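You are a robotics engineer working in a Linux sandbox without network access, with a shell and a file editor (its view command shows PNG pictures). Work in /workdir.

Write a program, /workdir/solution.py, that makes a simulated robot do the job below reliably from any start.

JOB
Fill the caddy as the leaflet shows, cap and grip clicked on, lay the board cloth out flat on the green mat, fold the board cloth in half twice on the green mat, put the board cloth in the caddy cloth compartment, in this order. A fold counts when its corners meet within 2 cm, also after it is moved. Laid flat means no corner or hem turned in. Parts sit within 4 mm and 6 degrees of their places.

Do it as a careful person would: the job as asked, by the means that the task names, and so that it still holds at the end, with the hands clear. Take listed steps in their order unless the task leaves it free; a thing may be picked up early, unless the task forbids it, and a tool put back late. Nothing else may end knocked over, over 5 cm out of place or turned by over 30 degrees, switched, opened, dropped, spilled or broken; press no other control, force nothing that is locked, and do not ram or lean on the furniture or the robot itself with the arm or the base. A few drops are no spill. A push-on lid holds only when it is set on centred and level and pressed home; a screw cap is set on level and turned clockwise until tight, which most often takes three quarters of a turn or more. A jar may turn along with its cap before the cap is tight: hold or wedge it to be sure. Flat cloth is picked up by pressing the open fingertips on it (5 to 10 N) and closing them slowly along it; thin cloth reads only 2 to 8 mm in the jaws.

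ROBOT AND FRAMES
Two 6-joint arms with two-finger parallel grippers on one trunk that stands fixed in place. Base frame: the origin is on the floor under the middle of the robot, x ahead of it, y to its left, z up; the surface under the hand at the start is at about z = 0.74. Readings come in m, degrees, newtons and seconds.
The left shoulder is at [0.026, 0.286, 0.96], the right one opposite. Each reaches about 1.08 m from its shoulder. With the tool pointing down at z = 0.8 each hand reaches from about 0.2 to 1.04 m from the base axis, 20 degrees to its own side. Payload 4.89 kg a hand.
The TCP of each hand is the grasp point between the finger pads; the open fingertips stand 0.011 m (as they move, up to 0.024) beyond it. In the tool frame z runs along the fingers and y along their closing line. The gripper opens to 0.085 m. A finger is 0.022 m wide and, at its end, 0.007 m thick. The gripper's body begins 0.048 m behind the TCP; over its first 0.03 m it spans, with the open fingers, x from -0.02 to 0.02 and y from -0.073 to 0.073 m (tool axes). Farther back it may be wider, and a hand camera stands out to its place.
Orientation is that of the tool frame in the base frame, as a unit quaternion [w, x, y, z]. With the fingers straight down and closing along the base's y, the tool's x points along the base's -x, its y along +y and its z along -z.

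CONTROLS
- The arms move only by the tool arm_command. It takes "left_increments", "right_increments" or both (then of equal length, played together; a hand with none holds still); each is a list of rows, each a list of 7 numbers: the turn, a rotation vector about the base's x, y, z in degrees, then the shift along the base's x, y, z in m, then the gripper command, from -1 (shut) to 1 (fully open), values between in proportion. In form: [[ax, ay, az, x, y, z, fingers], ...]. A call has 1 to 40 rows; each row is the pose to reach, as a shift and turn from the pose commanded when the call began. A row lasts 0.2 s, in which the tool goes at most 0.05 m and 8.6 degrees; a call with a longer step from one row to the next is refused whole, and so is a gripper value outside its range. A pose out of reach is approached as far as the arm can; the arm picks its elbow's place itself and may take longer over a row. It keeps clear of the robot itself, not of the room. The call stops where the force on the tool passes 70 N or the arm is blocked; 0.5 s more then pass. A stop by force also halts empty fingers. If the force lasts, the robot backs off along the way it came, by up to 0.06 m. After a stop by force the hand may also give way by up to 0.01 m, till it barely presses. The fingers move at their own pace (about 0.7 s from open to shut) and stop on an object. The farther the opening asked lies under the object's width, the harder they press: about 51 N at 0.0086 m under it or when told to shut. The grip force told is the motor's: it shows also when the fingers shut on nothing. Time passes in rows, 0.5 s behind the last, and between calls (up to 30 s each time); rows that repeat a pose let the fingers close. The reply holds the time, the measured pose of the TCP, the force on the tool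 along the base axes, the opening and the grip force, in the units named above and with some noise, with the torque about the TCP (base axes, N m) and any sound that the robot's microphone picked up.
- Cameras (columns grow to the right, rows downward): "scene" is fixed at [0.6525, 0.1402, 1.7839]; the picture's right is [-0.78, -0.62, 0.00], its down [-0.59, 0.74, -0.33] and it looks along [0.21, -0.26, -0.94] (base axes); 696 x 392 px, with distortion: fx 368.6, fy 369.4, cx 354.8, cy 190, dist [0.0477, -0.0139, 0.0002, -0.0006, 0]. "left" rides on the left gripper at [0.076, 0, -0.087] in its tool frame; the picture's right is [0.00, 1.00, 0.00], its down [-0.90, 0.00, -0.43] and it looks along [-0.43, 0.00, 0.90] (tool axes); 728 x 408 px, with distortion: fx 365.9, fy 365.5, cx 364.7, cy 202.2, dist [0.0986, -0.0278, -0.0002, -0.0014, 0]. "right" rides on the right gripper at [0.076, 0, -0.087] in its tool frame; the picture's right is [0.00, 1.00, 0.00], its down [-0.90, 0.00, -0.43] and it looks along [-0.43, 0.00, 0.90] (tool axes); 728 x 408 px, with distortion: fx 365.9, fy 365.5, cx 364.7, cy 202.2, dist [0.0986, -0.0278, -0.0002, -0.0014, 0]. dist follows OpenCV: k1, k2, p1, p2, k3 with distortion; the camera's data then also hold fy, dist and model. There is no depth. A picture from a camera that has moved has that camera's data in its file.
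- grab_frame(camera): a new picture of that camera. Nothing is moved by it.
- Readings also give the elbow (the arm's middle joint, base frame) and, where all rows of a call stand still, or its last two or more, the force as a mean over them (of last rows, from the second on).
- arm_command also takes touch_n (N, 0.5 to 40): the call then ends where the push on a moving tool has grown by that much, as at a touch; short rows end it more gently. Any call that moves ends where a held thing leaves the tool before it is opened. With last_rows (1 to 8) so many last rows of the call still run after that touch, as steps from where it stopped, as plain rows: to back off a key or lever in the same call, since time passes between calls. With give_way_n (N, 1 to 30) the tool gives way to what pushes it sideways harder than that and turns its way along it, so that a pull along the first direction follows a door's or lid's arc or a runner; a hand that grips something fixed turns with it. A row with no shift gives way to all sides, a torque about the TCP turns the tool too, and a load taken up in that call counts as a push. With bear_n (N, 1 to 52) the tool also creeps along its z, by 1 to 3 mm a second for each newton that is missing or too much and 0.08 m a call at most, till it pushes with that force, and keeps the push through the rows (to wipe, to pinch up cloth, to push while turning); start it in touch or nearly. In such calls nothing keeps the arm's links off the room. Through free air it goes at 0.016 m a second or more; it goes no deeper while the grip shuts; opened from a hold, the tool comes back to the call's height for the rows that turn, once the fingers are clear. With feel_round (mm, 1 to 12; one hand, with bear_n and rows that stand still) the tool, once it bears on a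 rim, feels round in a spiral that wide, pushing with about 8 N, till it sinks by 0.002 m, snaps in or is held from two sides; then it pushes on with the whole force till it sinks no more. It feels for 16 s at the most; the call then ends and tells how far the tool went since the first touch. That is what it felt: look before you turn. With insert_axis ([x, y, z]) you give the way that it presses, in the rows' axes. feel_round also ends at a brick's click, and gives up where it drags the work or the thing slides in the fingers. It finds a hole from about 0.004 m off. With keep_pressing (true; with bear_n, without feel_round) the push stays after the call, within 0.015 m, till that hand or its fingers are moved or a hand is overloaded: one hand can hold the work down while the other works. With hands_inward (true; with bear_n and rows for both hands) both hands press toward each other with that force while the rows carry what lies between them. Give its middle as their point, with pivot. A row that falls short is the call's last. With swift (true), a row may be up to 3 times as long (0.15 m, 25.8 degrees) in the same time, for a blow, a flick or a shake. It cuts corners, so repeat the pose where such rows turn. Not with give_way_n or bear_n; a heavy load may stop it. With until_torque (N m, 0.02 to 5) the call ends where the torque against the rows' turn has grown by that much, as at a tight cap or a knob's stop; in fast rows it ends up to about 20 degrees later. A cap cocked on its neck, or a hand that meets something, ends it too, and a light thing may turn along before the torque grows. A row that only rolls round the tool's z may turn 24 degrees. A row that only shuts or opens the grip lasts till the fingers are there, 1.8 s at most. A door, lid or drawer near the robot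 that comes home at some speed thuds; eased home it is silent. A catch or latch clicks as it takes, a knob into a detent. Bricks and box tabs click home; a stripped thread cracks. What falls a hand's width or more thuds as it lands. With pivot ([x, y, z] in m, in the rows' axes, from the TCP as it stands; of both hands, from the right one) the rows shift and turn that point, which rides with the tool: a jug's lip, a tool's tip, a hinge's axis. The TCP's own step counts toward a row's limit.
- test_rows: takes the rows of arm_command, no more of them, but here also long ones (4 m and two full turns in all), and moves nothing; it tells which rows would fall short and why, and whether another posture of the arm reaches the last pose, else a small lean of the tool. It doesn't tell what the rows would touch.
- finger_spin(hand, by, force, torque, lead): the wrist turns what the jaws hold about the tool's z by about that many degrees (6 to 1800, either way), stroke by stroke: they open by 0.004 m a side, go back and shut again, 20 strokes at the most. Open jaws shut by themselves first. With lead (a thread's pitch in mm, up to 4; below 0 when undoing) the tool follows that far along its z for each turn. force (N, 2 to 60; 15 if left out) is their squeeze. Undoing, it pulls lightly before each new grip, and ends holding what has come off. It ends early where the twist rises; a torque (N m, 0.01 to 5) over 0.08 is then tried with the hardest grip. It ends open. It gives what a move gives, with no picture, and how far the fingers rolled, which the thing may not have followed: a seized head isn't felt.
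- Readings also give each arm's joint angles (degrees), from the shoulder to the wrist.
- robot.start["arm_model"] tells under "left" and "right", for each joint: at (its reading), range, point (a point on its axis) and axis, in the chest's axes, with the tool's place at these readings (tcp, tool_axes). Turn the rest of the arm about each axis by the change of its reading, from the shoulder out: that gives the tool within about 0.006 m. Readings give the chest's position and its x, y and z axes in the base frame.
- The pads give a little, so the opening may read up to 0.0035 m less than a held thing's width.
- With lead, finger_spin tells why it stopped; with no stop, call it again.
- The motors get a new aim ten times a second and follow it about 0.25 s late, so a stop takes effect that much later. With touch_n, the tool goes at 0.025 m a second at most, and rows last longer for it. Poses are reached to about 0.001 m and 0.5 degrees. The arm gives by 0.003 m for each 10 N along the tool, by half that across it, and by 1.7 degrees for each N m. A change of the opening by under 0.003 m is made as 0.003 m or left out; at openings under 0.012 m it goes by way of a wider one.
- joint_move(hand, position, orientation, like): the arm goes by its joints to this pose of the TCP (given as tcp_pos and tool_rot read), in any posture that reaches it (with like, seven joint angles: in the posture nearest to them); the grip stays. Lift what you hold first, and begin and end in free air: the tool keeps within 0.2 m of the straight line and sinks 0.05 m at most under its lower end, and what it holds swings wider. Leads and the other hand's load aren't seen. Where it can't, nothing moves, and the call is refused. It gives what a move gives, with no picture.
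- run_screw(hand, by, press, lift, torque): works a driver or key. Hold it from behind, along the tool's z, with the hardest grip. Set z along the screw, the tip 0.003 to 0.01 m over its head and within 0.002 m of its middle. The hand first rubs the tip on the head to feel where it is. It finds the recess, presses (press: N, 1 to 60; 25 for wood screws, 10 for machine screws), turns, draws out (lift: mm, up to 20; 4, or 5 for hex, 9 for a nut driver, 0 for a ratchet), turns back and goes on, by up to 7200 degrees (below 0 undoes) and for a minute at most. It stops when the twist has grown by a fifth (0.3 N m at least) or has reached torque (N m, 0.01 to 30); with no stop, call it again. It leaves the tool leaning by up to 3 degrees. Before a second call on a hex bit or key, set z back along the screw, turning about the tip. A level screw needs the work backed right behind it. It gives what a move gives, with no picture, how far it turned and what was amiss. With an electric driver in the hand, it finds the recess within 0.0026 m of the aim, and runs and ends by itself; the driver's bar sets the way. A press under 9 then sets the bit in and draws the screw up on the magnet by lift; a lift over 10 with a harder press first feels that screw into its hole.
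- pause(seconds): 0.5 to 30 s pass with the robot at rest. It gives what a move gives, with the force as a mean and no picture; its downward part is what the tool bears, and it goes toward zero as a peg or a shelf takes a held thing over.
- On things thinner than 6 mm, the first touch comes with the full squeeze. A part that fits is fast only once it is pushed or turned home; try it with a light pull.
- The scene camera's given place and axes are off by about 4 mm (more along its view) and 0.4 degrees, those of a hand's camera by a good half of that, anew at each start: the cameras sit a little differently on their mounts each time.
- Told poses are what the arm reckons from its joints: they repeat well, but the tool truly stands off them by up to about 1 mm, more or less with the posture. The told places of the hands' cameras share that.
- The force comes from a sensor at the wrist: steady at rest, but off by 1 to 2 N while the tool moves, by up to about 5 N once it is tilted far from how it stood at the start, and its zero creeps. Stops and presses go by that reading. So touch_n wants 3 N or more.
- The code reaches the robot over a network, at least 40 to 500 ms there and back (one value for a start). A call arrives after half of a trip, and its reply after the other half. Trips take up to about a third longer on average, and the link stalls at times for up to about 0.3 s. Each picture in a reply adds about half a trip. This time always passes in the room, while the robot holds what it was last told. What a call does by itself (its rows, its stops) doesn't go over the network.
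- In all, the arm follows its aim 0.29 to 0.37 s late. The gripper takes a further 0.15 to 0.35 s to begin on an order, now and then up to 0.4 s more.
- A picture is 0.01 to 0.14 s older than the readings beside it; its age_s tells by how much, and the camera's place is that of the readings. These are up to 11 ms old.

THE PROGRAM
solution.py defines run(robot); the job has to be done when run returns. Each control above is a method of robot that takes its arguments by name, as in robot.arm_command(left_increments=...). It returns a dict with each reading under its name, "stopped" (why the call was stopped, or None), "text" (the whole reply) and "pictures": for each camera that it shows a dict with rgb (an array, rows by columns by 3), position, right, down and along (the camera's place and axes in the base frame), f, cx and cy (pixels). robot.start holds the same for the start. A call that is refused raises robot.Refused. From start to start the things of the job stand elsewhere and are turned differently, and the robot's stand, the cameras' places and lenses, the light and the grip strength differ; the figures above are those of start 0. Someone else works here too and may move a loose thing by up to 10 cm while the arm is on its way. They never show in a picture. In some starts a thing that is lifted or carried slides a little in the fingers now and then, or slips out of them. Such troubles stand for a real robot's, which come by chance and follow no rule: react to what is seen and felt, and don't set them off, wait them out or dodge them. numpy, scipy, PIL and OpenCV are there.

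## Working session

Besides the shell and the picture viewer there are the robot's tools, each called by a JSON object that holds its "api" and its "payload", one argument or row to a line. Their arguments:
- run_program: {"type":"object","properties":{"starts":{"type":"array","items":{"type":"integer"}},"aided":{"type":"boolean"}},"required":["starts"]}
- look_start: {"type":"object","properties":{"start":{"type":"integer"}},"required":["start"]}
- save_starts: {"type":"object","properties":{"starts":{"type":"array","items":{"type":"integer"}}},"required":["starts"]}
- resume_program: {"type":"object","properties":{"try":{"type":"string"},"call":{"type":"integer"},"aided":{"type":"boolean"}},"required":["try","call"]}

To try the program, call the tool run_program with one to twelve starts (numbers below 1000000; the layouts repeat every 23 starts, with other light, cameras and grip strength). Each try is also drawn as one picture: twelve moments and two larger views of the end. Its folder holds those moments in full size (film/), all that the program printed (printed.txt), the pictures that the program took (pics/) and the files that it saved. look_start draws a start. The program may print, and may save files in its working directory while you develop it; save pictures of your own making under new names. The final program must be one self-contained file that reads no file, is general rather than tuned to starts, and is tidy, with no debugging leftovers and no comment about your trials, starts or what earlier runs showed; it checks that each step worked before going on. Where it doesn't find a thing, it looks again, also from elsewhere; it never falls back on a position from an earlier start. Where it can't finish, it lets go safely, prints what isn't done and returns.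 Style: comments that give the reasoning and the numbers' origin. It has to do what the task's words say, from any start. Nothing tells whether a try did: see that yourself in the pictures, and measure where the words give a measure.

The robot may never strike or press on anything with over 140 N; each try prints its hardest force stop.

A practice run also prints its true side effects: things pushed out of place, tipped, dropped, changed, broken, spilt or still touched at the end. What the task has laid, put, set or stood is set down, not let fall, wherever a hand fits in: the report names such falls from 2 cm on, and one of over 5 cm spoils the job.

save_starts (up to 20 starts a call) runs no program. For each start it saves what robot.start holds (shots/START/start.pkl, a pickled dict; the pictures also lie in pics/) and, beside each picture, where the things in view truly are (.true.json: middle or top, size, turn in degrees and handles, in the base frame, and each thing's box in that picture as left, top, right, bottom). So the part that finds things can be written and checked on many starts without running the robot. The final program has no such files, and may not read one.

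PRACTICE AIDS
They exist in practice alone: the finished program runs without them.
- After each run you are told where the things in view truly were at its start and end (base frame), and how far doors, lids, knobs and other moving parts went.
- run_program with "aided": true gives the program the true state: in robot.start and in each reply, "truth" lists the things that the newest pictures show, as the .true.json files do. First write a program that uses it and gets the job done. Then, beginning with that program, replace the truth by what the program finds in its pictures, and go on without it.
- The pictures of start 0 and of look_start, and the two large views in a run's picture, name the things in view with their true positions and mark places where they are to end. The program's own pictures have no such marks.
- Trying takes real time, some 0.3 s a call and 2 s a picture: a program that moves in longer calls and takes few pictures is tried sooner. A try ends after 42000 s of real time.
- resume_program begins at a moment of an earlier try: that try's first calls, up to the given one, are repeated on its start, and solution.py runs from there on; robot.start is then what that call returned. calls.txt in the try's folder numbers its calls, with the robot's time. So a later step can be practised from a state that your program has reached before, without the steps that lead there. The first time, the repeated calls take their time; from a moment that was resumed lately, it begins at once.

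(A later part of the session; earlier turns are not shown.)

{"api": "run_program", "payload": {
  "starts": [332,339,340,342],
  "aided": true
}}

```text
start 332: the program ran to its end; ended at 1178 s after 444 calls; force stops 0; side effects: none; picture: runs/136_start332/film.png
truly, at the start (base frame, m): kit caddy middle [0.822, -0.1, 0.76], turned -106.0 degrees; kit pen middle [0.945, -0.428, 0.812], turned -90.0 degrees; kit pen middle [0.945, -0.336, 0.812], turned -90.0 degrees; kit pen middle [0.945, -0.474, 0.812], turned -90.0 degrees; kit pen middle [0.945, -0.382, 0.812], turned -90.0 degrees; cleaner bottle middle [1.066, -0.397, 0.798], turned -2.0 degrees; eraser pad middle [0.779, -0.343, 0.751], turned 131.0 degrees; spray cap middle [0.922, -0.547, 0.755], turned 94.0 degrees; eraser grip middle [0.724, -0.5, 0.751], turned -1.0 degrees; board cloth middle [0.864, 0.332, 0.757], its own corners [[0.749, 0.325, 0.741], [0.843, 0.33, 0.741], [0.994, 0.404, 0.741], [0.862, 0.266, 0.743]], 27% lying open; green mat top [0.835, 0.108, 0.742], turned -90.0 degrees; caddy cloth compartment top [0.772, -0.085, 0.746], turned -106.0 degrees
truly, at the end (base frame, m): 
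Looking again, because the pad has slipped.
   found pad [ 0.7797 -0.3428  0.74  ] 1.0000
Looking again, because the pad has slipped.
   found pad [ 0.7806 -0.3411  0.74  ] 1.0000
Looking again, because the pad has slipped.
   found pad [ 0.7862 -0.3411  0.74  ] 1.0000
Looking again, because the pad has slipped.
   found pad [ 0.7889 -0.3367  0.74  ] 1.0000
MOVED pad False
Looking again, because the grip has slipped.
   found grip [ 0.724  -0.5012  0.74  ] 1.0000
Looking again, because the grip has slipped.
   found grip [ 0.7147 -0.5419  0.74  ] 1.0000
Looking again, because the grip has slipped.
   found grip [ 0.716  -0.5389  0.74  ] 1.0000
Looking again, because the grip has slipped.
   found grip [ 0.7161 -0.5385  0.74  ] 1.0000
  felt grip 7 [ 0.0039 -0.0017  0.008 ] [0.1  0.03 7.71] 0.0467
  felt grip 7 [ 0.0045 -0.0014  0.0079] [0.07 0.22 7.69] 0.0467
  felt grip 7 [ 0.0039 -0.0019  0.0077] [0.29 0.3  7.54] 0.0467
  felt grip 7 [ 0.0027 -0.001   0.0084] [0.16 0.12 7.51] 0.0467
  felt grip 7 [ 0.0025 -0.0009  0.008 ] [0.28 0.31 7.5 ] 0.0467
  felt grip 7 [ 0.0026 -0.0012  0.0082] [0.31 0.25 7.57] 0.0467
  felt grip 7 [ 0.002  -0.0003  0.0083] [0.37 0.2  7.5 ] 0.0467
  felt grip 7 [ 0.0031 -0.0011  0.0077] [0.32 0.33 7.54] 0.0467
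  felt grip 7 [ 0.0038 -0.0008  0.0077] [0.36 0.48 7.43] 0.0467
  felt grip 7 [ 0.0043 -0.0004  0.0077] [0.46 0.52 7.53] 0.0467
TROUBLE the grip is not in its place

start 339: the program ran to its end; ended at 484 s after 282 calls; force stops 0; side effects: none; picture: runs/136_start339/film.png
truly, at the start (base frame, m): kit caddy middle [0.802, -0.192, 0.759], turned -113.0 degrees; kit pen middle [0.945, -0.478, 0.812], turned -90.0 degrees; kit pen middle [0.945, -0.386, 0.812], turned -90.0 degrees; kit pen middle [0.945, -0.524, 0.812], turned -90.0 degrees; kit pen middle [0.945, -0.432, 0.812], turned -90.0 degrees; cleaner bottle middle [0.94, -0.602, 0.798], turned -160.0 degrees; eraser pad middle [0.636, -0.46, 0.751], turned 87.0 degrees; spray cap middle [0.831, -0.431, 0.755], turned -4.0 degrees; eraser grip middle [0.78, -0.587, 0.751], turned 138.0 degrees; board cloth middle [0.86, 0.245, 0.763], its own corners [[0.778, 0.173, 0.745], [0.845, 0.239, 0.741], [0.872, 0.368, 0.742], [0.866, 0.179, 0.743]], 19% lying open; green mat top [0.835, 0.058, 0.742], turned -90.0 degrees; caddy cloth compartment top [0.755, -0.171, 0.745], turned -113.0 degrees
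truly, at the end (base frame, m): kit caddy middle [0.802, -0.192, 0.759], turned -113.0 degrees; kit pen middle [0.945, -0.478, 0.812], turned -90.0 degrees; kit pen middle [0.945, -0.386, 0.812], turned -90.0 degrees; kit pen middle [0.945, -0.524, 0.812], turned -90.0 degrees; kit pen middle [0.945, -0.432, 0.812], turned -90.0 degrees; cleaner bottle middle [0.94, -0.602, 0.798], turned -160.0 degrees; eraser pad middle [0.892, -0.193, 0.784], turned 67.0 degrees; spray cap middle [0.831, -0.431, 0.755], turned -4.0 degrees; eraser grip middle [0.892, -0.193, 0.799], turned -113.0 degrees; board cloth middle [0.86, 0.245, 0.763], its own corners [[0.778, 0.173, 0.745], [0.845, 0.239, 0.741], [0.872, 0.368, 0.742], [0.866, 0.179, 0.743]], 19% lying open; green mat top [0.835, 0.058, 0.742], turned -90.0 degrees; caddy cloth compartment top [0.755, -0.171, 0.745], turned -113.0 degrees
Looking again, because the pad has slipped.
   found pad [ 0.6347 -0.4578  0.74  ] 1.0000
Looking again, because the pad has slipped.
   found pad [ 0.6327 -0.4575  0.74  ] 1.0000
Looking again, because the pad has slipped.
   found pad [ 0.6304 -0.4576  0.74  ] 1.0000
Looking again, because the pad has slipped.
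   found pad [ 0.6249 -0.4581  0.74  ] 1.0000
Looking again, because the grip has slipped.
   found grip [ 0.8298 -0.5453  0.74  ] 1.0000
Looking again, because the grip has slipped.
   found grip [ 0.8944 -0.5165  0.74  ] 1.0000
boxed in grip
DRAW OUT [-0.9611 -0.2763  0.    ] -0.0050 (np.int64(19), array([0.    , 0.    , 0.1365]), np.float64(0.0029623487710952762))
Looking again, because there was no room to take the grip.
   found grip [ 0.8717 -0.5222  0.74  ] 1.0000
Looking again, because the grip has slipped.
   found grip [ 0.8685 -0.5031  0.7638] 0.9991
MOVED grip False
MOVED grip False
TIP OVER [ 0.9913 -0.1314 -0.    ] [ 0.68   -0.3996  0.7856] [ 0.7596  0.0993 -0.6428]
Looking again, because the grip had landed on its edge.
   found grip [ 0.7024 -0.3967  0.74  ] 1.0000
TROUBLE enough

start 340: the program ran to its end; ended at 406 s after 225 calls; force stops 0; side effects: none; picture: runs/136_start340/film.png
truly, at the start (base frame, m): kit caddy middle [0.794, -0.119, 0.759], turned -112.0 degrees; kit pen middle [0.945, -0.428, 0.812], turned -90.0 degrees; kit pen middle [0.945, -0.336, 0.812], turned -90.0 degrees; kit pen middle [0.945, -0.474, 0.812], turned -90.0 degrees; kit pen middle [0.945, -0.382, 0.812], turned -90.0 degrees; cleaner bottle middle [1.045, -0.321, 0.798], turned -108.0 degrees; eraser pad middle [0.74, -0.369, 0.751], turned 91.0 degrees; spray cap middle [1.022, -0.413, 0.755], turned -68.0 degrees; eraser grip middle [0.854, -0.412, 0.751], turned -12.0 degrees; board cloth middle [0.842, 0.327, 0.762], its own corners [[0.782, 0.236, 0.747], [0.821, 0.331, 0.741], [0.87, 0.465, 0.741], [0.839, 0.269, 0.764]], 19% lying open; green mat top [0.835, 0.108, 0.742], turned -90.0 degrees; caddy cloth compartment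 top [0.746, -0.099, 0.746], turned -112.0 degrees
truly, at the end (base frame, m): kit caddy middle [0.774, -0.119, 0.759], turned -112.0 degrees; kit pen middle [0.945, -0.428, 0.812], turned -90.0 degrees; kit pen middle [0.945, -0.336, 0.812], turned -90.0 degrees; kit pen middle [0.945, -0.474, 0.812], turned -90.0 degrees; kit pen middle [0.945, -0.382, 0.812], turned -90.0 degrees; cleaner bottle middle [1.045, -0.321, 0.798], turned -108.0 degrees; eraser pad middle [0.864, -0.118, 0.784], turned 68.0 degrees; spray cap middle [1.022, -0.413, 0.755], turned -68.0 degrees; eraser grip middle [0.864, -0.118, 0.799], turned -112.0 degrees; board cloth middle [0.842, 0.327, 0.762], its own corners [[0.782, 0.236, 0.747], [0.821, 0.331, 0.741], [0.87, 0.465, 0.741], [0.839, 0.269, 0.764]], 19% lying open; green mat top [0.835, 0.108, 0.742], turned -90.0 degrees; caddy cloth compartment top [0.726, -0.1, 0.746], turned -112.0 degrees
Looking again, because the pad has slipped.
   found pad [ 0.7357 -0.3671  0.74  ] 1.0000
Looking again, because the pad has slipped.
   found pad [ 0.737  -0.3687  0.74  ] 1.0000
Looking again, because the pad has slipped.
   found pad [ 0.7327 -0.3684  0.74  ] 1.0000
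Looking again, because the pad has slipped.
   found pad [ 0.7336 -0.3684  0.74  ] 1.0000
MOVED grip False
Looking again, because the grip has slipped.
   found grip [ 0.8089 -0.4488  0.763 ] 0.0182
boxed in grip
TIP OVER [-0.1934 -0.9811 -0.    ] [ 0.78   -0.3935  0.7854] [ 0.7643  0.0514 -0.6428]
Looking again, because the grip had landed on its edge.
   found grip [ 0.8041 -0.3918  0.74  ] 1.0000
TROUBLE enough

start 342: the program ran to its end; ended at 564 s after 312 calls; force stops 0; side effects: none; picture: runs/136_start342/film.png
truly, at the start (base frame, m): kit caddy middle [0.876, -0.032, 0.76], turned -152.0 degrees; kit pen middle [0.945, -0.428, 0.812], turned -90.0 degrees; kit pen middle [0.945, -0.336, 0.812], turned -90.0 degrees; kit pen middle [0.945, -0.474, 0.812], turned -90.0 degrees; kit pen middle [0.945, -0.382, 0.812], turned -90.0 degrees; cleaner bottle middle [1.022, -0.536, 0.798], turned -98.0 degrees; eraser pad middle [0.681, -0.345, 0.751], turned 91.0 degrees; spray cap middle [0.875, -0.475, 0.755], turned 24.0 degrees; eraser grip middle [0.797, -0.384, 0.751], turned 154.0 degrees; board cloth middle [0.835, 0.378, 0.76], its own corners [[0.767, 0.287, 0.741], [0.861, 0.357, 0.741], [0.846, 0.514, 0.741], [0.879, 0.317, 0.75]], 21% lying open; green mat top [0.835, 0.108, 0.742], turned -90.0 degrees; caddy cloth compartment top [0.852, 0.015, 0.747], turned -152.0 degrees
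truly, at the end (base frame, m): kit caddy middle [0.738, 0.067, 0.76], turned -153.0 degrees; kit pen middle [0.945, -0.428, 0.812], turned -90.0 degrees; kit pen middle [0.945, -0.336, 0.812], turned -90.0 degrees; kit pen middle [0.945, -0.474, 0.812], turned -90.0 degrees; kit pen middle [0.945, -0.382, 0.812], turned -90.0 degrees; cleaner bottle middle [1.022, -0.536, 0.798], turned -98.0 degrees; eraser pad middle [0.806, 0.009, 0.784], turned -154.0 degrees; spray cap middle [0.875, -0.475, 0.755], turned 24.0 degrees; eraser grip middle [0.806, 0.009, 0.799], turned -154.0 degrees; board cloth middle [0.835, 0.378, 0.76], its own corners [[0.767, 0.287, 0.741], [0.861, 0.357, 0.741], [0.846, 0.514, 0.741], [0.879, 0.317, 0.75]], 21% lying open; green mat top [0.835, 0.108, 0.742], turned -90.0 degrees; caddy cloth compartment top [0.715, 0.114, 0.746], turned -153.0 degrees
Looking again, because the pad has slipped.
   found pad [ 0.6816 -0.346   0.74  ] 1.0000
Looking again, because the pad has slipped.
   found pad [ 0.678  -0.3464  0.74  ] 1.0000
Looking again, because the pad has slipped.
   found pad [ 0.6781 -0.3466  0.74  ] 1.0000
Looking again, because the pad has slipped.
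   found pad [ 0.6874 -0.3452  0.74  ] 1.0000
Looking again, because the pad has slipped.
   found pad [ 0.7282 -0.2303  0.7637] 0.0304
boxed in pad
TIP OVER [-0.9829 -0.184  -0.    ] [ 0.7    -0.5127  0.7819] [ 0.7638 -0.0587 -0.6428]
Looking again, because the pad had landed on its edge.
   found pad [ 0.7314 -0.2322  0.7637] 0.0200
boxed in pad
TIP OVER [-0.9707 -0.2403 -0.    ] [ 0.7    -0.5127  0.7817] [ 0.7659 -0.0147 -0.6428]
Looking again, because the pad had landed on its edge.
   found pad [ 0.7279 -0.513   0.74  ] 1.0000
Looking again, because the grip has slipped.
   found grip [ 0.8036 -0.3685  0.7628] 0.0027
boxed in grip
TIP OVER [-0.3793 -0.9253 -0.    ] [ 0.76   -0.3727  0.7854] [ 0.7591  0.1027 -0.6428]
Looking again, because the grip had landed on its edge.
   found grip [ 0.7876 -0.3685  0.74  ] 1.0000
TROUBLE enough
```

```bash
cd /workdir; grep -v " pic \|audit caddy" runs/136_start332/log.txt | awk '/put pad/{f=1} f' | cut -c1-190 | grep -v "^  search\|check caddy" | head -120
```

```text
put pad [ 0.8705 -0.1282  0.8011] roll -117 [0.     0.     0.1175]
  load pad match 1.00 views 0.40 [ 0.1 -0.3 -0. ]
    inhand pad err [ 0.3  0.6 -0.3] tilt 0 yaw -0.1 
  touch pad [ 0.0007 -0.0003 -0.0002] [ 0.4 -0.8  1. ]
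  check pad match 1.00 views 1.00 [1.2 0.3 0. ] -1.1
    audit pad err [ 0.6 -0.  -0. ] tilt 1 yaw -0.2 
take grip [ 0.7256 -0.4998  0.74  ] lean 0 roll 17 [0.   0.   0.15] 0.0305 True
  check grip match 1.00 views 1.00 [-1.7 -0.2 -0. ] 0.1
    audit grip err [-0.  0. -0.] tilt 0 yaw -0.2 
  check grip match 1.00 views 1.00 [-0.3  0.  -0. ] 0.0
    audit grip err [-0.3  0.1 -0. ] tilt 0 yaw -0.2 
  at [-0.0008 -0.0008  0.0004] [0.3 0.2 0.6]
  held 0.0467 45.8000 [ 0.33 -0.07  0.56] [-0.0008 -0.0008  0.0006]
   ! 310.7000 heard: thud
    audit grip err [ 1.  -0.2 -0. ] tilt 0 yaw 0.4 
   found grip [ 0.724  -0.5012  0.74  ] 1.0000
take grip [ 0.724  -0.5012  0.74  ] lean 0 roll 17 [0.   0.   0.15] 0.0305 True
  check grip match 1.00 views 1.00 [-1.  0. -0.] -0.1
    audit grip err [-0.1 -0.2 -0. ] tilt 0 yaw 0.3 
  check grip match 1.00 views 1.00 [-0.6  0.1 -0. ] 0.0
    audit grip err [-0.6 -0.1 -0. ] tilt 0 yaw 0.4 
  at [-0.0001 -0.0009 -0.    ] [0.3 0.3 0.9]
  held 0.0467 46.1000 [0.36 0.27 1.04] [-0.0001 -0.0009  0.0001]
   ! 350.2000 heard: thud
    audit grip err [ 0.7  0.1 -0. ] tilt 0 yaw -0.3 
   found grip [ 0.7147 -0.5419  0.74  ] 1.0000
take grip [ 0.7147 -0.5419  0.74  ] lean 0 roll -4 [0.   0.   0.15] 0.0305 True
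  check grip match 1.00 views 1.00 [-0.9  0.  -0. ] -0.1
    audit grip err [-0.2  0.1 -0. ] tilt 0 yaw -0.3 
  check grip match 1.00 views 1.00 [-0.3  0.3 -0. ] 0.0
    audit grip err [-0.5  0.4 -0. ] tilt 0 yaw -0.3 
  at [-0.     -0.0005 -0.0005] [0.5 0.1 0.5]
  held 0.0467 45.7000 [0.3  0.16 0.65] [-0.     -0.0006 -0.0004]
   ! 389.6000 heard: thud
    audit grip err [-0.   0.1 -0. ] tilt 180 yaw 0.2 
   found grip [ 0.716  -0.5389  0.74  ] 1.0000
take grip [ 0.716  -0.5389  0.74  ] lean 0 roll -4 [0.   0.   0.15] 0.0305 True
  check grip match 1.00 views 1.00 [-0.6  0.3 -0. ] -0.0
    audit grip err [-0.7  0.3 -0. ] tilt 180 yaw 0.2 
  check grip match 1.00 views 1.00 [-0.5  0.3 -0. ] 0.1
    audit grip err [-1.2  0.6 -0. ] tilt 180 yaw 0.3 
  at [ 0.0002 -0.     -0.0004] [0.5 0.  0.7]
  held 0.0472 45.6000 [0.49 0.11 0.77] [ 0.0003  0.0001 -0.0002]
   ! 429.6000 heard: thud
    audit grip err [ 1.1  0.5 -0. ] tilt 180 yaw 0.2 
   found grip [ 0.7161 -0.5385  0.74  ] 1.0000
take grip [ 0.7161 -0.5385  0.74  ] lean 0 roll -2 [0.   0.   0.15] 0.0305 True
  check grip match 1.00 views 1.00 [-1.  0. -0.] 0.0
    audit grip err [ 0.1  0.5 -0. ] tilt 180 yaw 0.2 
  check grip match 1.00 views 1.00 [-0.4  0.3 -0. ] 0.1
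    audit grip err [-0.3  0.8 -0. ] tilt 180 yaw 0.3 
  at [-0.0001  0.0005  0.0001] [0.4 0.3 0.8]
  held 0.0467 45.5000 [0.26 0.52 0.89] [ 0.0001 -0.0005  0.0005]
put grip [ 0.8706 -0.1282  0.8156] roll 63 [0.    0.    0.103]
  load grip match 1.00 views 0.38 [ 0.3  0.3 -0.7]
    inhand grip err [-0.4 -0.7 -0.3] tilt 179 yaw -0.1 
  touch grip [ 0.0003 -0.      0.0083] [0.7 0.4 1.4]
   ! 496.9000 the right tool went since the first touch: [-0.0022, 0.0005, -0.0002]
  felt grip 3 [-0.0018  0.0006  0.0083] [0.27 0.   7.57] 0.0467
   ! 514.1000 the right tool went since the first touch: [0.006, -0.002, -0.0002]
  felt grip 7 [ 0.0039 -0.0017  0.008 ] [0.1  0.03 7.71] 0.0467
  set down grip [ 0.78   -0.3919  0.74  ] [0. 0. 1.] [-0.0002 -0.0003 -0.0004]
take grip [ 0.78   -0.3919  0.74  ] lean 0 roll 82 [0.   0.   0.15] 0.0305 True
  check grip match 1.00 views 1.00 [ 0.1 -0.2 -0. ] 0.1
  check grip match 1.00 views 1.00 [-0.4  0.1 -0. ] -0.1
  at [-0.0006 -0.      0.0001] [1.2 0.4 0.6]
  held 0.0467 45.6000 [0.92 0.37 0.73] [-0.0006 -0.      0.0002]
put grip [ 0.8701 -0.1287  0.8153] roll 63 [0.    0.    0.103]
  load grip match 1.00 views 0.36 [ 0.2  0.2 -0.4]
    inhand grip err [-0.4  0.2 -0.4] tilt 180 yaw -0.3 
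  touch grip [ 0.0006 -0.      0.0081] [ 0.9 -0.2  1.3]
   ! 570.1000 the right tool went since the first touch: [-0.0024, 0.0002, -0.0001]
  felt grip 3 [-0.0016  0.0002  0.0082] [0.29 0.11 7.58] 0.0467
   ! 587.4000 the right tool went since the first touch: [0.0064, -0.0019, -0.0001]
  felt grip 7 [ 0.0045 -0.0014  0.0079] [0.07 0.22 7.69] 0.0467
  set down grip [ 0.78   -0.3919  0.74  ] [0. 0. 1.] [ 0.0005  0.0006 -0.0002]
take grip [ 0.78   -0.3919  0.74  ] lean 0 roll 83 [0.   0.   0.15] 0.0305 True
  check grip match 1.00 views 1.00 [ 0.7  0.9 -0. ] -0.1
    audit grip err [-0.3  0.  -0. ] tilt 180 yaw 0.0 
  check grip match 1.00 views 1.00 [-0.1 -0.3 -0. ] 0.1
    audit grip err [-0.4 -0.3 -0. ] tilt 180 yaw 0.2 
  at [ 0.0002 -0.0002 -0.0003] [0.6 0.3 0.4]
  held 0.0467 45.8000 [0.55 0.34 1.03] [ 0.0003 -0.0003  0.0001]
put grip [ 0.87   -0.1292  0.8152] roll 63 [0.    0.    0.103]
  load grip match 1.00 views 0.35 [0.3 0.4 0.1]
    inhand grip err [-0.2 -0.6 -0.1] tilt 180 yaw -0.3 
  touch grip [ 0.0001 -0.0001  0.0081] [0.7 0.6 1.4]
   ! 641.8000 the right tool went since the first touch: [-0.0026, -0.0001, -0.0001]
  felt grip 3 [-0.0025 -0.0005  0.0078] [0.32 0.15 7.51] 0.0467
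   ! 659.1000 the right tool went since the first touch: [0.0063, -0.0016, -0.0001]
  felt grip 7 [ 0.0039 -0.0019  0.0077] [0.29 0.3  7.54] 0.0467
  set down grip [ 0.78   -0.3919  0.74  ] [0. 0. 1.] [ 0.0006 -0.0003 -0.0006]
take grip [ 0.78   -0.3919  0.74  ] lean 0 roll 82 [0.   0.   0.15] 0.0305 True
  check grip match 1.00 views 1.00 [ 0.9  0.1 -0. ] 0.2
    audit grip err [-0.1 -0.8 -0. ] tilt 180 yaw -0.3 
  check grip match 1.00 views 1.00 [-0.3 -0.2 -0. ] -0.0
    audit grip err [-0.4 -1.  -0. ] tilt 180 yaw -0.3 
  at [ 0.0003  0.     -0.0007] [0.7 0.  0.4]
  held 0.0472 45.3000 [0.59 0.1  0.27] [ 0.0003  0.     -0.0007]
put grip [ 0.8702 -0.1286  0.8144] roll 63 [0.    0.    0.103]
  load grip match 0.99 views 0.37 [-0.   0.4 -0.8]
    inhand grip err [-1.  -0.5 -0.1] tilt 180 yaw 0.6 
  touch grip [0.0001 0.0006 0.0087] [ 0.1 -0.1  1.4]
   ! 713.4000 the right tool went since the first touch: [-0.0031, -0.0002, -0.0003]
  felt grip 3 [-0.0027  0.0004  0.0085] [0.39 0.03 7.48] 0.0472
   ! 730.7000 the right tool went since the first touch: [0.0056, -0.0019, -0.0001]
  felt grip 7 [ 0.0027 -0.001   0.0084] [0.16 0.12 7.51] 0.0467
  set down grip [ 0.78   -0.3919  0.74  ] [0. 0. 1.] [ 0.0006  0.0003 -0.0001]
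take grip [ 0.78   -0.3919  0.74  ] lean 0 roll 82 [0.   0.   0.15] 0.0305 True
  check grip match 1.00 views 1.00 [ 0.5 -0.  -0. ] -0.1
    audit grip err [-0.5 -0.9 -0. ] tilt 180 yaw -0.3 
  check grip match 1.00 views 1.00 [-0.3  0.2 -0. ] 0.0
    audit grip err [-0.8 -0.8 -0. ] tilt 180 yaw -0.3 
  at [-0.0005  0.0004 -0.0003] [ 0.8  0.2 -0.2]
  held 0.0467 46.1000 [ 0.64  0.17 -0.11] [-0.0005  0.0004 -0.0002]
put grip [ 0.8703 -0.1286  0.8149] roll 63 [0.    0.    0.103]
  load grip match 0.99 views 0.36 [ 0.2  0.4 -0.4]
    inhand grip err [-0.2 -1.6 -0. ] tilt 180 yaw -0.3 
  touch grip [0.0001 0.0009 0.0082] [ 0.6 -0.3  3.9]
   ! 784.8000 the right tool went since the first touch: [-0.0028, 0.0004, -0.0001]
```

```bash
cd /workdir; python3 dev/final.py; cp -r src dev/src_137; cp solution.py dev/final_137.py; grep -n "DBG\|dbg\|truth" solution.py | head; python3 -c "import solution"
```

```text
unused globals ['run']
unused methods []
unused attrs set()
2501 lines; long: []
```

{"api": "run_program", "payload": {
  "starts": [206,207,208,209,210,211,212,213,214,215,216,217]
}}

```text
start 206: the program ran to its end; ended at 4684 s after 1669 calls; force stops 0; side effects: none; picture: runs/137_start206/film.png
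truly, at the start (base frame, m): kit caddy middle [0.828, -0.1, 0.76], turned -70.0 degrees; kit pen middle [0.945, -0.428, 0.812], turned -90.0 degrees; kit pen middle [0.945, -0.336, 0.812], turned -90.0 degrees; kit pen middle [0.945, -0.474, 0.812], turned -90.0 degrees; kit pen middle [0.945, -0.382, 0.812], turned -90.0 degrees; cleaner bottle middle [0.842, -0.543, 0.798], turned -91.0 degrees; eraser pad middle [0.645, -0.319, 0.751], turned 151.0 degrees; spray cap middle [0.68, -0.435, 0.755], turned 51.0 degrees; eraser grip middle [0.831, -0.327, 0.751], turned -60.0 degrees; board cloth middle [0.815, 0.403, 0.761], its own corners [[0.741, 0.312, 0.744], [0.815, 0.401, 0.741], [0.82, 0.545, 0.741], [0.841, 0.337, 0.757]], 20% lying open; green mat top [0.835, 0.108, 0.742], turned -90.0 degrees; caddy cloth compartment top [0.779, -0.118, 0.745], turned -70.0 degrees
truly, at the end (base frame, m): kit caddy middle [0.753, -0.291, 0.758], turned -89.0 degrees; kit pen middle [0.886, -0.207, 0.812], turned -61.0 degrees; kit pen middle [0.887, -0.243, 0.812], turned 43.0 degrees; kit pen middle [0.887, -0.279, 0.812], turned 3.0 degrees; kit pen middle [0.888, -0.315, 0.812], turned -8.0 degrees; cleaner bottle middle [0.859, -0.363, 0.803], turned -79.0 degrees; eraser pad middle [0.835, -0.257, 0.782], turned 91.0 degrees; spray cap middle [0.859, -0.363, 0.851], turned 57.0 degrees; eraser grip middle [0.835, -0.257, 0.797], turned -89.0 degrees; board cloth middle [0.698, -0.289, 0.748], its own corners [[0.623, -0.221, 0.751], [0.629, -0.221, 0.754], [0.639, -0.214, 0.75], [0.625, -0.22, 0.745]], 27% lying open; green mat top [0.835, 0.108, 0.742], turned -90.0 degrees; caddy cloth compartment top [0.701, -0.292, 0.744], turned -89.0 degrees
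The cloth is folded and stowed, at attempt 6.

start 207: the program ran to its end; ended at 3655 s after 1293 calls; force stops 0; side effects: none; picture: runs/137_start207/film.png
truly, at the start (base frame, m): kit caddy middle [0.789, -0.145, 0.76], turned -145.0 degrees; kit pen middle [0.945, -0.478, 0.812], turned -90.0 degrees; kit pen middle [0.945, -0.386, 0.812], turned -90.0 degrees; kit pen middle [0.945, -0.524, 0.812], turned -90.0 degrees; kit pen middle [0.945, -0.432, 0.812], turned -90.0 degrees; cleaner bottle middle [0.655, -0.416, 0.798], turned 12.0 degrees; eraser pad middle [1.045, -0.431, 0.751], turned 72.0 degrees; spray cap middle [0.698, -0.48, 0.755], turned 83.0 degrees; eraser grip middle [0.811, -0.456, 0.751], turned -10.0 degrees; board cloth middle [0.79, 0.314, 0.761], its own corners [[0.676, 0.291, 0.743], [0.779, 0.32, 0.741], [0.885, 0.412, 0.741], [0.739, 0.26, 0.794]], 20% lying open; green mat top [0.835, 0.058, 0.742], turned -90.0 degrees; caddy cloth compartment top [0.759, -0.103, 0.746], turned -145.0 degrees
truly, at the end (base frame, m): kit caddy middle [0.753, -0.302, 0.758], turned -90.0 degrees; kit pen middle [0.888, -0.221, 0.812], turned -16.0 degrees; kit pen middle [0.887, -0.256, 0.812], turned 56.0 degrees; kit pen middle [0.887, -0.293, 0.812], turned 3.0 degrees; kit pen middle [0.887, -0.328, 0.812], turned -1.0 degrees; cleaner bottle middle [0.856, -0.377, 0.803], turned 83.0 degrees; eraser pad middle [0.835, -0.267, 0.782], turned 90.0 degrees; spray cap middle [0.856, -0.377, 0.851], turned 157.0 degrees; eraser grip middle [0.835, -0.267, 0.797], turned 90.0 degrees; board cloth middle [0.714, -0.284, 0.748], its own corners [[0.652, -0.205, 0.745], [0.651, -0.203, 0.747], [0.651, -0.203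, 0.75], [0.681, -0.203, 0.749]], 27% lying open; green mat top [0.835, 0.058, 0.742], turned -90.0 degrees; caddy cloth compartment top [0.701, -0.301, 0.744], turned -90.0 degrees
The cloth is folded and stowed, at attempt 6.

start 208: the program ran to its end; ended at 1399 s after 534 calls; force stops 0; side effects: none; picture: runs/137_start208/film.png
truly, at the start (base frame, m): kit caddy middle [0.814, -0.057, 0.76], turned -106.0 degrees; kit pen middle [0.945, -0.428, 0.812], turned -90.0 degrees; kit pen middle [0.945, -0.336, 0.812], turned -90.0 degrees; kit pen middle [0.945, -0.474, 0.812], turned -90.0 degrees; kit pen middle [0.945, -0.382, 0.812], turned -90.0 degrees; cleaner bottle middle [0.83, -0.413, 0.798], turned 84.0 degrees; eraser pad middle [0.701, -0.431, 0.751], turned -91.0 degrees; spray cap middle [0.903, -0.46, 0.755], turned 94.0 degrees; eraser grip middle [1.088, -0.351, 0.751], turned 43.0 degrees; board cloth middle [0.807, 0.395, 0.761], its own corners [[0.713, 0.338, 0.741], [0.814, 0.37, 0.741], [0.873, 0.502, 0.741], [0.808, 0.344, 0.751]], 20% lying open; green mat top [0.835, 0.108, 0.742], turned -90.0 degrees; caddy cloth compartment top [0.764, -0.043, 0.746], turned -106.0 degrees
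truly, at the end (base frame, m): kit caddy middle [0.756, -0.295, 0.758], turned -90.0 degrees; kit pen middle [0.89, -0.213, 0.812], turned -24.0 degrees; kit pen middle [0.89, -0.249, 0.812], turned 38.0 degrees; kit pen middle [0.89, -0.285, 0.812], turned -2.0 degrees; kit pen middle [0.89, -0.321, 0.812], turned -4.0 degrees; cleaner bottle middle [0.861, -0.369, 0.803], turned 132.0 degrees; eraser pad middle [0.839, -0.26, 0.782], turned -90.0 degrees; spray cap middle [0.861, -0.369, 0.851], turned 131.0 degrees; eraser grip middle [0.839, -0.26, 0.797], turned 90.0 degrees; board cloth middle [0.7, -0.293, 0.748], its own corners [[0.64, -0.222, 0.745], [0.627, -0.226, 0.745], [0.625, -0.227, 0.746], [0.628, -0.224, 0.751]], 26% lying open; green mat top [0.835, 0.108, 0.742], turned -90.0 degrees; caddy cloth compartment top [0.704, -0.295, 0.744], turned -90.0 degrees
Looking again, because the bottle has slipped.
The cloth is folded and stowed, at attempt 3.

start 209: the program ran to its end; ended at 2989 s after 1130 calls; force stops 0; side effects: none; picture: runs/137_start209/film.png
truly, at the start (base frame, m): kit caddy middle [0.76, -0.118, 0.759], turned -177.0 degrees; kit pen middle [0.945, -0.428, 0.812], turned -90.0 degrees; kit pen middle [0.945, -0.336, 0.812], turned -90.0 degrees; kit pen middle [0.945, -0.474, 0.812], turned -90.0 degrees; kit pen middle [0.945, -0.382, 0.812], turned -90.0 degrees; cleaner bottle middle [0.968, -0.253, 0.798], turned -42.0 degrees; eraser pad middle [0.825, -0.399, 0.751], turned -119.0 degrees; spray cap middle [1.024, -0.455, 0.755], turned 141.0 degrees; eraser grip middle [0.737, -0.581, 0.751], turned 166.0 degrees; board cloth middle [0.87, 0.356, 0.76], its own corners [[0.759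, 0.319, 0.741], [0.872, 0.333, 0.741], [0.947, 0.454, 0.741], [0.874, 0.292, 0.742]], 23% lying open; green mat top [0.835, 0.108, 0.742], turned -90.0 degrees; caddy cloth compartment top [0.758, -0.066, 0.746], turned -177.0 degrees
truly, at the end (base frame, m): kit caddy middle [0.755, -0.292, 0.758], turned -90.0 degrees; kit pen middle [0.889, -0.209, 0.812], turned 9.0 degrees; kit pen middle [0.889, -0.245, 0.812], turned 39.0 degrees; kit pen middle [0.889, -0.281, 0.812], turned 15.0 degrees; kit pen middle [0.889, -0.317, 0.812], turned 10.0 degrees; cleaner bottle middle [0.859, -0.365, 0.803], turned 55.0 degrees; eraser pad middle [0.836, -0.257, 0.782], turned -90.0 degrees; spray cap middle [0.859, -0.365, 0.851], turned -114.0 degrees; eraser grip middle [0.836, -0.257, 0.797], turned -90.0 degrees; board cloth middle [0.699, -0.285, 0.748], its own corners [[0.629, -0.216, 0.745], [0.639, -0.211, 0.747], [0.63, -0.214, 0.749], [0.629, -0.215, 0.746]], 26% lying open; green mat top [0.835, 0.108, 0.742], turned -90.0 degrees; caddy cloth compartment top [0.703, -0.292, 0.744], turned -90.0 degrees
The cloth is folded and stowed, at attempt 6.

start 210: the program ran to its end; ended at 2937 s after 1181 calls; force stops 0; side effects: none; picture: runs/137_start210/film.png
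truly, at the start (base frame, m): kit caddy middle [0.765, -0.004, 0.76], turned -161.0 degrees; kit pen middle [0.945, -0.328, 0.812], turned -90.0 degrees; kit pen middle [0.945, -0.236, 0.812], turned -90.0 degrees; kit pen middle [0.945, -0.374, 0.812], turned -90.0 degrees; kit pen middle [0.945, -0.282, 0.812], turned -90.0 degrees; cleaner bottle middle [0.837, -0.258, 0.798], turned -160.0 degrees; eraser pad middle [0.697, -0.271, 0.751], turned -45.0 degrees; spray cap middle [1.033, -0.386, 0.755], turned -31.0 degrees; eraser grip middle [0.875, -0.49, 0.751], turned -152.0 degrees; board cloth middle [0.877, 0.426, 0.759], its own corners [[0.771, 0.399, 0.741], [0.873, 0.407, 0.741], [0.978, 0.521, 0.741], [0.863, 0.364, 0.743]], 26% lying open; green mat top [0.835, 0.208, 0.742], turned -90.0 degrees; caddy cloth compartment top [0.748, 0.046, 0.746], turned -161.0 degrees
truly, at the end (base frame, m): kit caddy middle [0.754, -0.195, 0.758], turned -90.0 degrees; kit pen middle [0.888, -0.112, 0.812], turned -6.0 degrees; kit pen middle [0.888, -0.148, 0.812], turned 40.0 degrees; kit pen middle [0.888, -0.184, 0.812], turned 6.0 degrees; kit pen middle [0.888, -0.22, 0.812], turned -12.0 degrees; cleaner bottle middle [0.859, -0.268, 0.803], turned -77.0 degrees; eraser pad middle [0.836, -0.161, 0.782], turned 90.0 degrees; spray cap middle [0.859, -0.268, 0.851], turned 81.0 degrees; eraser grip middle [0.836, -0.161, 0.797], turned -90.0 degrees; board cloth middle [0.699, -0.192, 0.748], its own corners [[0.625, -0.122, 0.749], [0.625, -0.128, 0.745], [0.639, -0.118, 0.745], [0.63, -0.123, 0.757]], 27% lying open; green mat top [0.835, 0.208, 0.742], turned -90.0 degrees; caddy cloth compartment top [0.702, -0.195, 0.744], turned -90.0 degrees
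Looking again, because there is no room to set the cap down.
The cloth is folded and stowed, at attempt 7.

start 211: the program ran to its end; ended at 1078 s after 456 calls; force stops 0; side effects: none; picture: runs/137_start211/film.png
truly, at the start (base frame, m): kit caddy middle [0.798, -0.118, 0.759], turned -111.0 degrees; kit pen middle [0.945, -0.428, 0.812], turned -90.0 degrees; kit pen middle [0.945, -0.336, 0.812], turned -90.0 degrees; kit pen middle [0.945, -0.474, 0.812], turned -90.0 degrees; kit pen middle [0.945, -0.382, 0.812], turned -90.0 degrees; cleaner bottle middle [0.866, -0.329, 0.798], turned -16.0 degrees; eraser pad middle [0.85, -0.508, 0.751], turned -65.0 degrees; spray cap middle [1.013, -0.329, 0.755], turned 27.0 degrees; eraser grip middle [0.757, -0.37, 0.751], turned -161.0 degrees; board cloth middle [0.825, 0.334, 0.761], its own corners [[0.769, 0.238, 0.744], [0.814, 0.323, 0.741], [0.835, 0.477, 0.741], [0.817, 0.282, 0.787]], 20% lying open; green mat top [0.835, 0.108, 0.742], turned -90.0 degrees; caddy cloth compartment top [0.75, -0.1, 0.746], turned -111.0 degrees
truly, at the end (base frame, m): kit caddy middle [0.755, -0.295, 0.758], turned -90.0 degrees; kit pen middle [0.889, -0.212, 0.812], turned -42.0 degrees; kit pen middle [0.889, -0.248, 0.812], turned 30.0 degrees; kit pen middle [0.889, -0.284, 0.812], turned 4.0 degrees; kit pen middle [0.889, -0.32, 0.812], turned -10.0 degrees; cleaner bottle middle [0.861, -0.368, 0.803], turned 12.0 degrees; eraser pad middle [0.837, -0.26, 0.782], turned -89.0 degrees; spray cap middle [0.861, -0.368, 0.851], turned 54.0 degrees; eraser grip middle [0.837, -0.26, 0.797], turned -89.0 degrees; board cloth middle [0.7, -0.3, 0.748], its own corners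 [[0.626, -0.233, 0.751], [0.624, -0.234, 0.75], [0.625, -0.236, 0.748], [0.638, -0.232, 0.745]], 26% lying open; green mat top [0.835, 0.108, 0.742], turned -90.0 degrees; caddy cloth compartment top [0.703, -0.295, 0.744], turned -90.0 degrees
The cloth is folded and stowed, at attempt 1.

start 212: the program ran to its end; ended at 971 s after 368 calls; force stops 0; side effects: none; picture: runs/137_start212/film.png
truly, at the start (base frame, m): kit caddy middle [0.852, -0.216, 0.759], turned 103.0 degrees; kit pen middle [0.945, -0.528, 0.812], turned -90.0 degrees; kit pen middle [0.945, -0.436, 0.812], turned -90.0 degrees; kit pen middle [0.945, -0.574, 0.812], turned -90.0 degrees; kit pen middle [0.945, -0.482, 0.812], turned -90.0 degrees; cleaner bottle middle [0.652, -0.519, 0.798], turned 86.0 degrees; eraser pad middle [0.814, -0.468, 0.751], turned 1.0 degrees; spray cap middle [0.998, -0.539, 0.755], turned -129.0 degrees; eraser grip middle [0.866, -0.66, 0.751], turned -68.0 degrees; board cloth middle [0.836, 0.192, 0.763], its own corners [[0.731, 0.125, 0.745], [0.826, 0.184, 0.741], [0.894, 0.309, 0.743], [0.846, 0.125, 0.743]], 22% lying open; green mat top [0.835, 0.008, 0.742], turned -90.0 degrees; caddy cloth compartment top [0.903, -0.204, 0.746], turned 103.0 degrees
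truly, at the end (base frame, m): kit caddy middle [0.755, -0.301, 0.758], turned -90.0 degrees; kit pen middle [0.89, -0.221, 0.812], turned 93.0 degrees; kit pen middle [0.89, -0.257, 0.812], turned 62.0 degrees; kit pen middle [0.889, -0.293, 0.812], turned 29.0 degrees; kit pen middle [0.889, -0.329, 0.812], turned 29.0 degrees; cleaner bottle middle [0.858, -0.377, 0.803], turned -71.0 degrees; eraser pad middle [0.837, -0.268, 0.782], turned -91.0 degrees; spray cap middle [0.858, -0.377, 0.851], turned 61.0 degrees; eraser grip middle [0.837, -0.268, 0.797], turned 89.0 degrees; board cloth middle [0.703, -0.291, 0.749], its own corners [[0.631, -0.222, 0.745], [0.633, -0.217, 0.745], [0.633, -0.215, 0.746], [0.662, -0.215, 0.745]], 26% lying open; green mat top [0.835, 0.008, 0.742], turned -90.0 degrees; caddy cloth compartment top [0.703, -0.301, 0.744], turned -90.0 degrees
Looking again, because there was no room to take the cap.
The cloth is folded and stowed, at attempt 1.

start 213: the program ran to its end; ended at 10010 s after 3372 calls; force stops 39, the hardest at 118 N; side effects: none; picture: runs/137_start213/film.png
truly, at the start (base frame, m): kit caddy middle [0.814, -0.053, 0.76], turned -120.0 degrees; kit pen middle [0.945, -0.428, 0.812], turned -90.0 degrees; kit pen middle [0.945, -0.336, 0.812], turned -90.0 degrees; kit pen middle [0.945, -0.474, 0.812], turned -90.0 degrees; kit pen middle [0.945, -0.382, 0.812], turned -90.0 degrees; cleaner bottle middle [1.032, -0.283, 0.798], turned 111.0 degrees; eraser pad middle [1.009, -0.597, 0.751], turned -135.0 degrees; spray cap middle [0.739, -0.352, 0.755], turned 40.0 degrees; eraser grip middle [0.786, -0.541, 0.751], turned -32.0 degrees; board cloth middle [0.824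, 0.338, 0.76], its own corners [[0.771, 0.249, 0.744], [0.809, 0.329, 0.741], [0.829, 0.483, 0.741], [0.876, 0.272, 0.745]], 20% lying open; green mat top [0.835, 0.108, 0.742], turned -90.0 degrees; caddy cloth compartment top [0.769, -0.026, 0.746], turned -120.0 degrees
truly, at the end (base frame, m): kit caddy middle [0.754, -0.295, 0.758], turned -90.0 degrees; kit pen middle [0.888, -0.214, 0.812], turned -10.0 degrees; kit pen middle [0.888, -0.249, 0.812], turned 42.0 degrees; kit pen middle [0.888, -0.286, 0.812], turned -7.0 degrees; kit pen middle [0.888, -0.321, 0.812], turned 3.0 degrees; cleaner bottle middle [0.857, -0.369, 0.803], turned 147.0 degrees; eraser pad middle [0.837, -0.262, 0.782], turned -90.0 degrees; spray cap middle [0.857, -0.369, 0.851], turned 80.0 degrees; eraser grip middle [0.837, -0.262, 0.797], turned 90.0 degrees; board cloth middle [0.581, -0.002, 0.649], its own corners [[0.574, 0.013, 0.586], [0.597, 0.001, 0.469], [0.58, -0.025, 0.586], [0.691, -0.021, 0.763]], 16% lying open; green mat top [0.835, 0.108, 0.742], turned -90.0 degrees; caddy cloth compartment top [0.702, -0.295, 0.744], turned -90.0 degrees
Giving up, because no attempt has come out neat. Not done: spreading, folding and stowing the cloth.

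start 214: the program ran to its end; ended at 759 s after 353 calls; force stops 0; side effects: none; picture: runs/137_start214/film.png
truly, at the start (base frame, m): kit caddy middle [0.852, -0.168, 0.758], turned 89.0 degrees; kit pen middle [0.945, -0.428, 0.812], turned -90.0 degrees; kit pen middle [0.945, -0.336, 0.812], turned -90.0 degrees; kit pen middle [0.945, -0.474, 0.812], turned -90.0 degrees; kit pen middle [0.945, -0.382, 0.812], turned -90.0 degrees; cleaner bottle middle [0.76, -0.556, 0.798], turned 147.0 degrees; eraser pad middle [0.667, -0.383, 0.751], turned -44.0 degrees; spray cap middle [0.872, -0.501, 0.755], turned 79.0 degrees; eraser grip middle [0.817, -0.414, 0.751], turned -89.0 degrees; board cloth middle [0.788, 0.344, 0.759], its own corners [[0.676, 0.307, 0.741], [0.779, 0.323, 0.741], [0.885, 0.449, 0.741], [0.791, 0.267, 0.744]], 26% lying open; green mat top [0.835, 0.108, 0.742], turned -90.0 degrees; caddy cloth compartment top [0.904, -0.169, 0.744], turned 89.0 degrees
truly, at the end (base frame, m): kit caddy middle [0.753, -0.293, 0.758], turned -89.0 degrees; kit pen middle [0.886, -0.208, 0.812], turned 106.0 degrees; kit pen middle [0.886, -0.244, 0.812], turned 79.0 degrees; kit pen middle [0.887, -0.28, 0.812], turned 38.0 degrees; kit pen middle [0.887, -0.317, 0.812], turned 26.0 degrees; cleaner bottle middle [0.858, -0.364, 0.803], turned 8.0 degrees; eraser pad middle [0.833, -0.258, 0.782], turned 91.0 degrees; spray cap middle [0.858, -0.364, 0.851], turned -67.0 degrees; eraser grip middle [0.833, -0.258, 0.797], turned 91.0 degrees; board cloth middle [0.713, -0.282, 0.748], its own corners [[0.661, -0.198, 0.745], [0.654, -0.2, 0.747], [0.649, -0.203, 0.747], [0.673, -0.199, 0.745]], 26% lying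 open; green mat top [0.835, 0.108, 0.742], turned -90.0 degrees; caddy cloth compartment top [0.701, -0.294, 0.744], turned -89.0 degrees
The cloth is folded and stowed, at attempt 1.

start 215: the program ran to its end; ended at 952 s after 403 calls; force stops 0; side effects: none; picture: runs/137_start215/film.png
truly, at the start (base frame, m): kit caddy middle [0.857, -0.108, 0.76], turned -107.0 degrees; kit pen middle [0.945, -0.478, 0.812], turned -90.0 degrees; kit pen middle [0.945, -0.386, 0.812], turned -90.0 degrees; kit pen middle [0.945, -0.524, 0.812], turned -90.0 degrees; kit pen middle [0.945, -0.432, 0.812], turned -90.0 degrees; cleaner bottle middle [1.132, -0.404, 0.798], turned -61.0 degrees; eraser pad middle [0.755, -0.52, 0.751], turned 29.0 degrees; spray cap middle [1.059, -0.447, 0.755], turned 28.0 degrees; eraser grip middle [0.825, -0.339, 0.751], turned -177.0 degrees; board cloth middle [0.848, 0.242, 0.762], its own corners [[0.76, 0.172, 0.743], [0.847, 0.232, 0.742], [0.898, 0.363, 0.741], [0.854, 0.18, 0.743]], 25% lying open; green mat top [0.835, 0.058, 0.742], turned -90.0 degrees; caddy cloth compartment top [0.807, -0.093, 0.746], turned -107.0 degrees
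truly, at the end (base frame, m): kit caddy middle [0.752, -0.301, 0.758], turned -90.0 degrees; kit pen middle [0.887, -0.22, 0.812], turned -24.0 degrees; kit pen middle [0.887, -0.256, 0.812], turned 51.0 degrees; kit pen middle [0.886, -0.292, 0.812], turned 0.0 degrees; kit pen middle [0.886, -0.328, 0.812], turned 1.0 degrees; cleaner bottle middle [0.856, -0.376, 0.803], turned -34.0 degrees; eraser pad middle [0.835, -0.266, 0.782], turned 90.0 degrees; spray cap middle [0.856, -0.376, 0.851], turned 56.0 degrees; eraser grip middle [0.835, -0.266, 0.797], turned -90.0 degrees; board cloth middle [0.699, -0.301, 0.748], its own corners [[0.624, -0.231, 0.747], [0.628, -0.23, 0.749], [0.637, -0.232, 0.745], [0.627, -0.233, 0.746]], 27% lying open; green mat top [0.835, 0.058, 0.742], turned -90.0 degrees; caddy cloth compartment top [0.7, -0.3, 0.744], turned -90.0 degrees
The cloth is folded and stowed, at attempt 1.

start 216: the program ran to its end; ended at 820 s after 364 calls; force stops 0; side effects: none; picture: runs/137_start216/film.png
truly, at the start (base frame, m): kit caddy middle [0.881, -0.304, 0.758], turned -89.0 degrees; kit pen middle [0.945, -0.528, 0.812], turned -90.0 degrees; kit pen middle [0.945, -0.436, 0.812], turned -90.0 degrees; kit pen middle [0.945, -0.574, 0.812], turned -90.0 degrees; kit pen middle [0.945, -0.482, 0.812], turned -90.0 degrees; cleaner bottle middle [0.956, -0.623, 0.798], turned 35.0 degrees; eraser pad middle [0.653, -0.49, 0.751], turned -156.0 degrees; spray cap middle [1.027, -0.49, 0.755], turned 69.0 degrees; eraser grip middle [0.789, -0.506, 0.751], turned -138.0 degrees; board cloth middle [0.882, 0.263, 0.758], its own corners [[0.772, 0.229, 0.742], [0.879, 0.228, 0.741], [0.927, 0.386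, 0.745], [0.921, 0.161, 0.743]], 30% lying open; green mat top [0.835, 0.008, 0.742], turned -90.0 degrees; caddy cloth compartment top [0.829, -0.305, 0.744], turned -89.0 degrees
truly, at the end (base frame, m): kit caddy middle [0.754, -0.3, 0.758], turned -90.0 degrees; kit pen middle [0.888, -0.218, 0.812], turned -55.0 degrees; kit pen middle [0.888, -0.255, 0.812], turned 34.0 degrees; kit pen middle [0.889, -0.291, 0.812], turned 6.0 degrees; kit pen middle [0.888, -0.327, 0.812], turned 0.0 degrees; cleaner bottle middle [0.859, -0.375, 0.803], turned -113.0 degrees; eraser pad middle [0.838, -0.267, 0.782], turned -90.0 degrees; spray cap middle [0.859, -0.375, 0.851], turned 73.0 degrees; eraser grip middle [0.838, -0.267, 0.797], turned -90.0 degrees; board cloth middle [0.701, -0.296, 0.748], its own corners [[0.636, -0.222, 0.754], [0.628, -0.225, 0.747], [0.627, -0.229, 0.746], [0.639, -0.225, 0.745]], 27% lying open; green mat top [0.835, 0.008, 0.742], turned -90.0 degrees; caddy cloth compartment top [0.702, -0.3, 0.744], turned -90.0 degrees
The cloth is folded and stowed, at attempt 1.

start 217: the program ran to its end; ended at 787 s after 366 calls; force stops 0; side effects: none; picture: runs/137_start217/film.png
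truly, at the start (base frame, m): kit caddy middle [0.822, -0.1, 0.76], turned -106.0 degrees; kit pen middle [0.945, -0.428, 0.812], turned -90.0 degrees; kit pen middle [0.945, -0.336, 0.812], turned -90.0 degrees; kit pen middle [0.945, -0.474, 0.812], turned -90.0 degrees; kit pen middle [0.945, -0.382, 0.812], turned -90.0 degrees; cleaner bottle middle [1.066, -0.397, 0.798], turned -2.0 degrees; eraser pad middle [0.779, -0.343, 0.751], turned 131.0 degrees; spray cap middle [0.922, -0.547, 0.755], turned 94.0 degrees; eraser grip middle [0.724, -0.5, 0.751], turned -1.0 degrees; board cloth middle [0.864, 0.332, 0.757], its own corners [[0.749, 0.325, 0.741], [0.843, 0.33, 0.741], [0.994, 0.404, 0.741], [0.862, 0.266, 0.743]], 27% lying open; green mat top [0.835, 0.108, 0.742], turned -90.0 degrees; caddy cloth compartment top [0.772, -0.085, 0.746], turned -106.0 degrees
truly, at the end (base frame, m): kit caddy middle [0.756, -0.29, 0.758], turned -90.0 degrees; kit pen middle [0.89, -0.207, 0.812], turned -32.0 degrees; kit pen middle [0.89, -0.243, 0.812], turned 37.0 degrees; kit pen middle [0.89, -0.279, 0.812], turned 2.0 degrees; kit pen middle [0.89, -0.315, 0.812], turned -6.0 degrees; cleaner bottle middle [0.861, -0.364, 0.803], turned 26.0 degrees; eraser pad middle [0.838, -0.256, 0.782], turned 91.0 degrees; spray cap middle [0.861, -0.364, 0.851], turned 128.0 degrees; eraser grip middle [0.838, -0.256, 0.797], turned 91.0 degrees; board cloth middle [0.702, -0.287, 0.748], its own corners [[0.631, -0.219, 0.747], [0.631, -0.213, 0.749], [0.634, -0.211, 0.75], [0.64, -0.218, 0.745]], 27% lying open; green mat top [0.835, 0.108, 0.742], turned -90.0 degrees; caddy cloth compartment top [0.704, -0.291, 0.744], turned -90.0 degrees
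The cloth is folded and stowed, at attempt 1.
```

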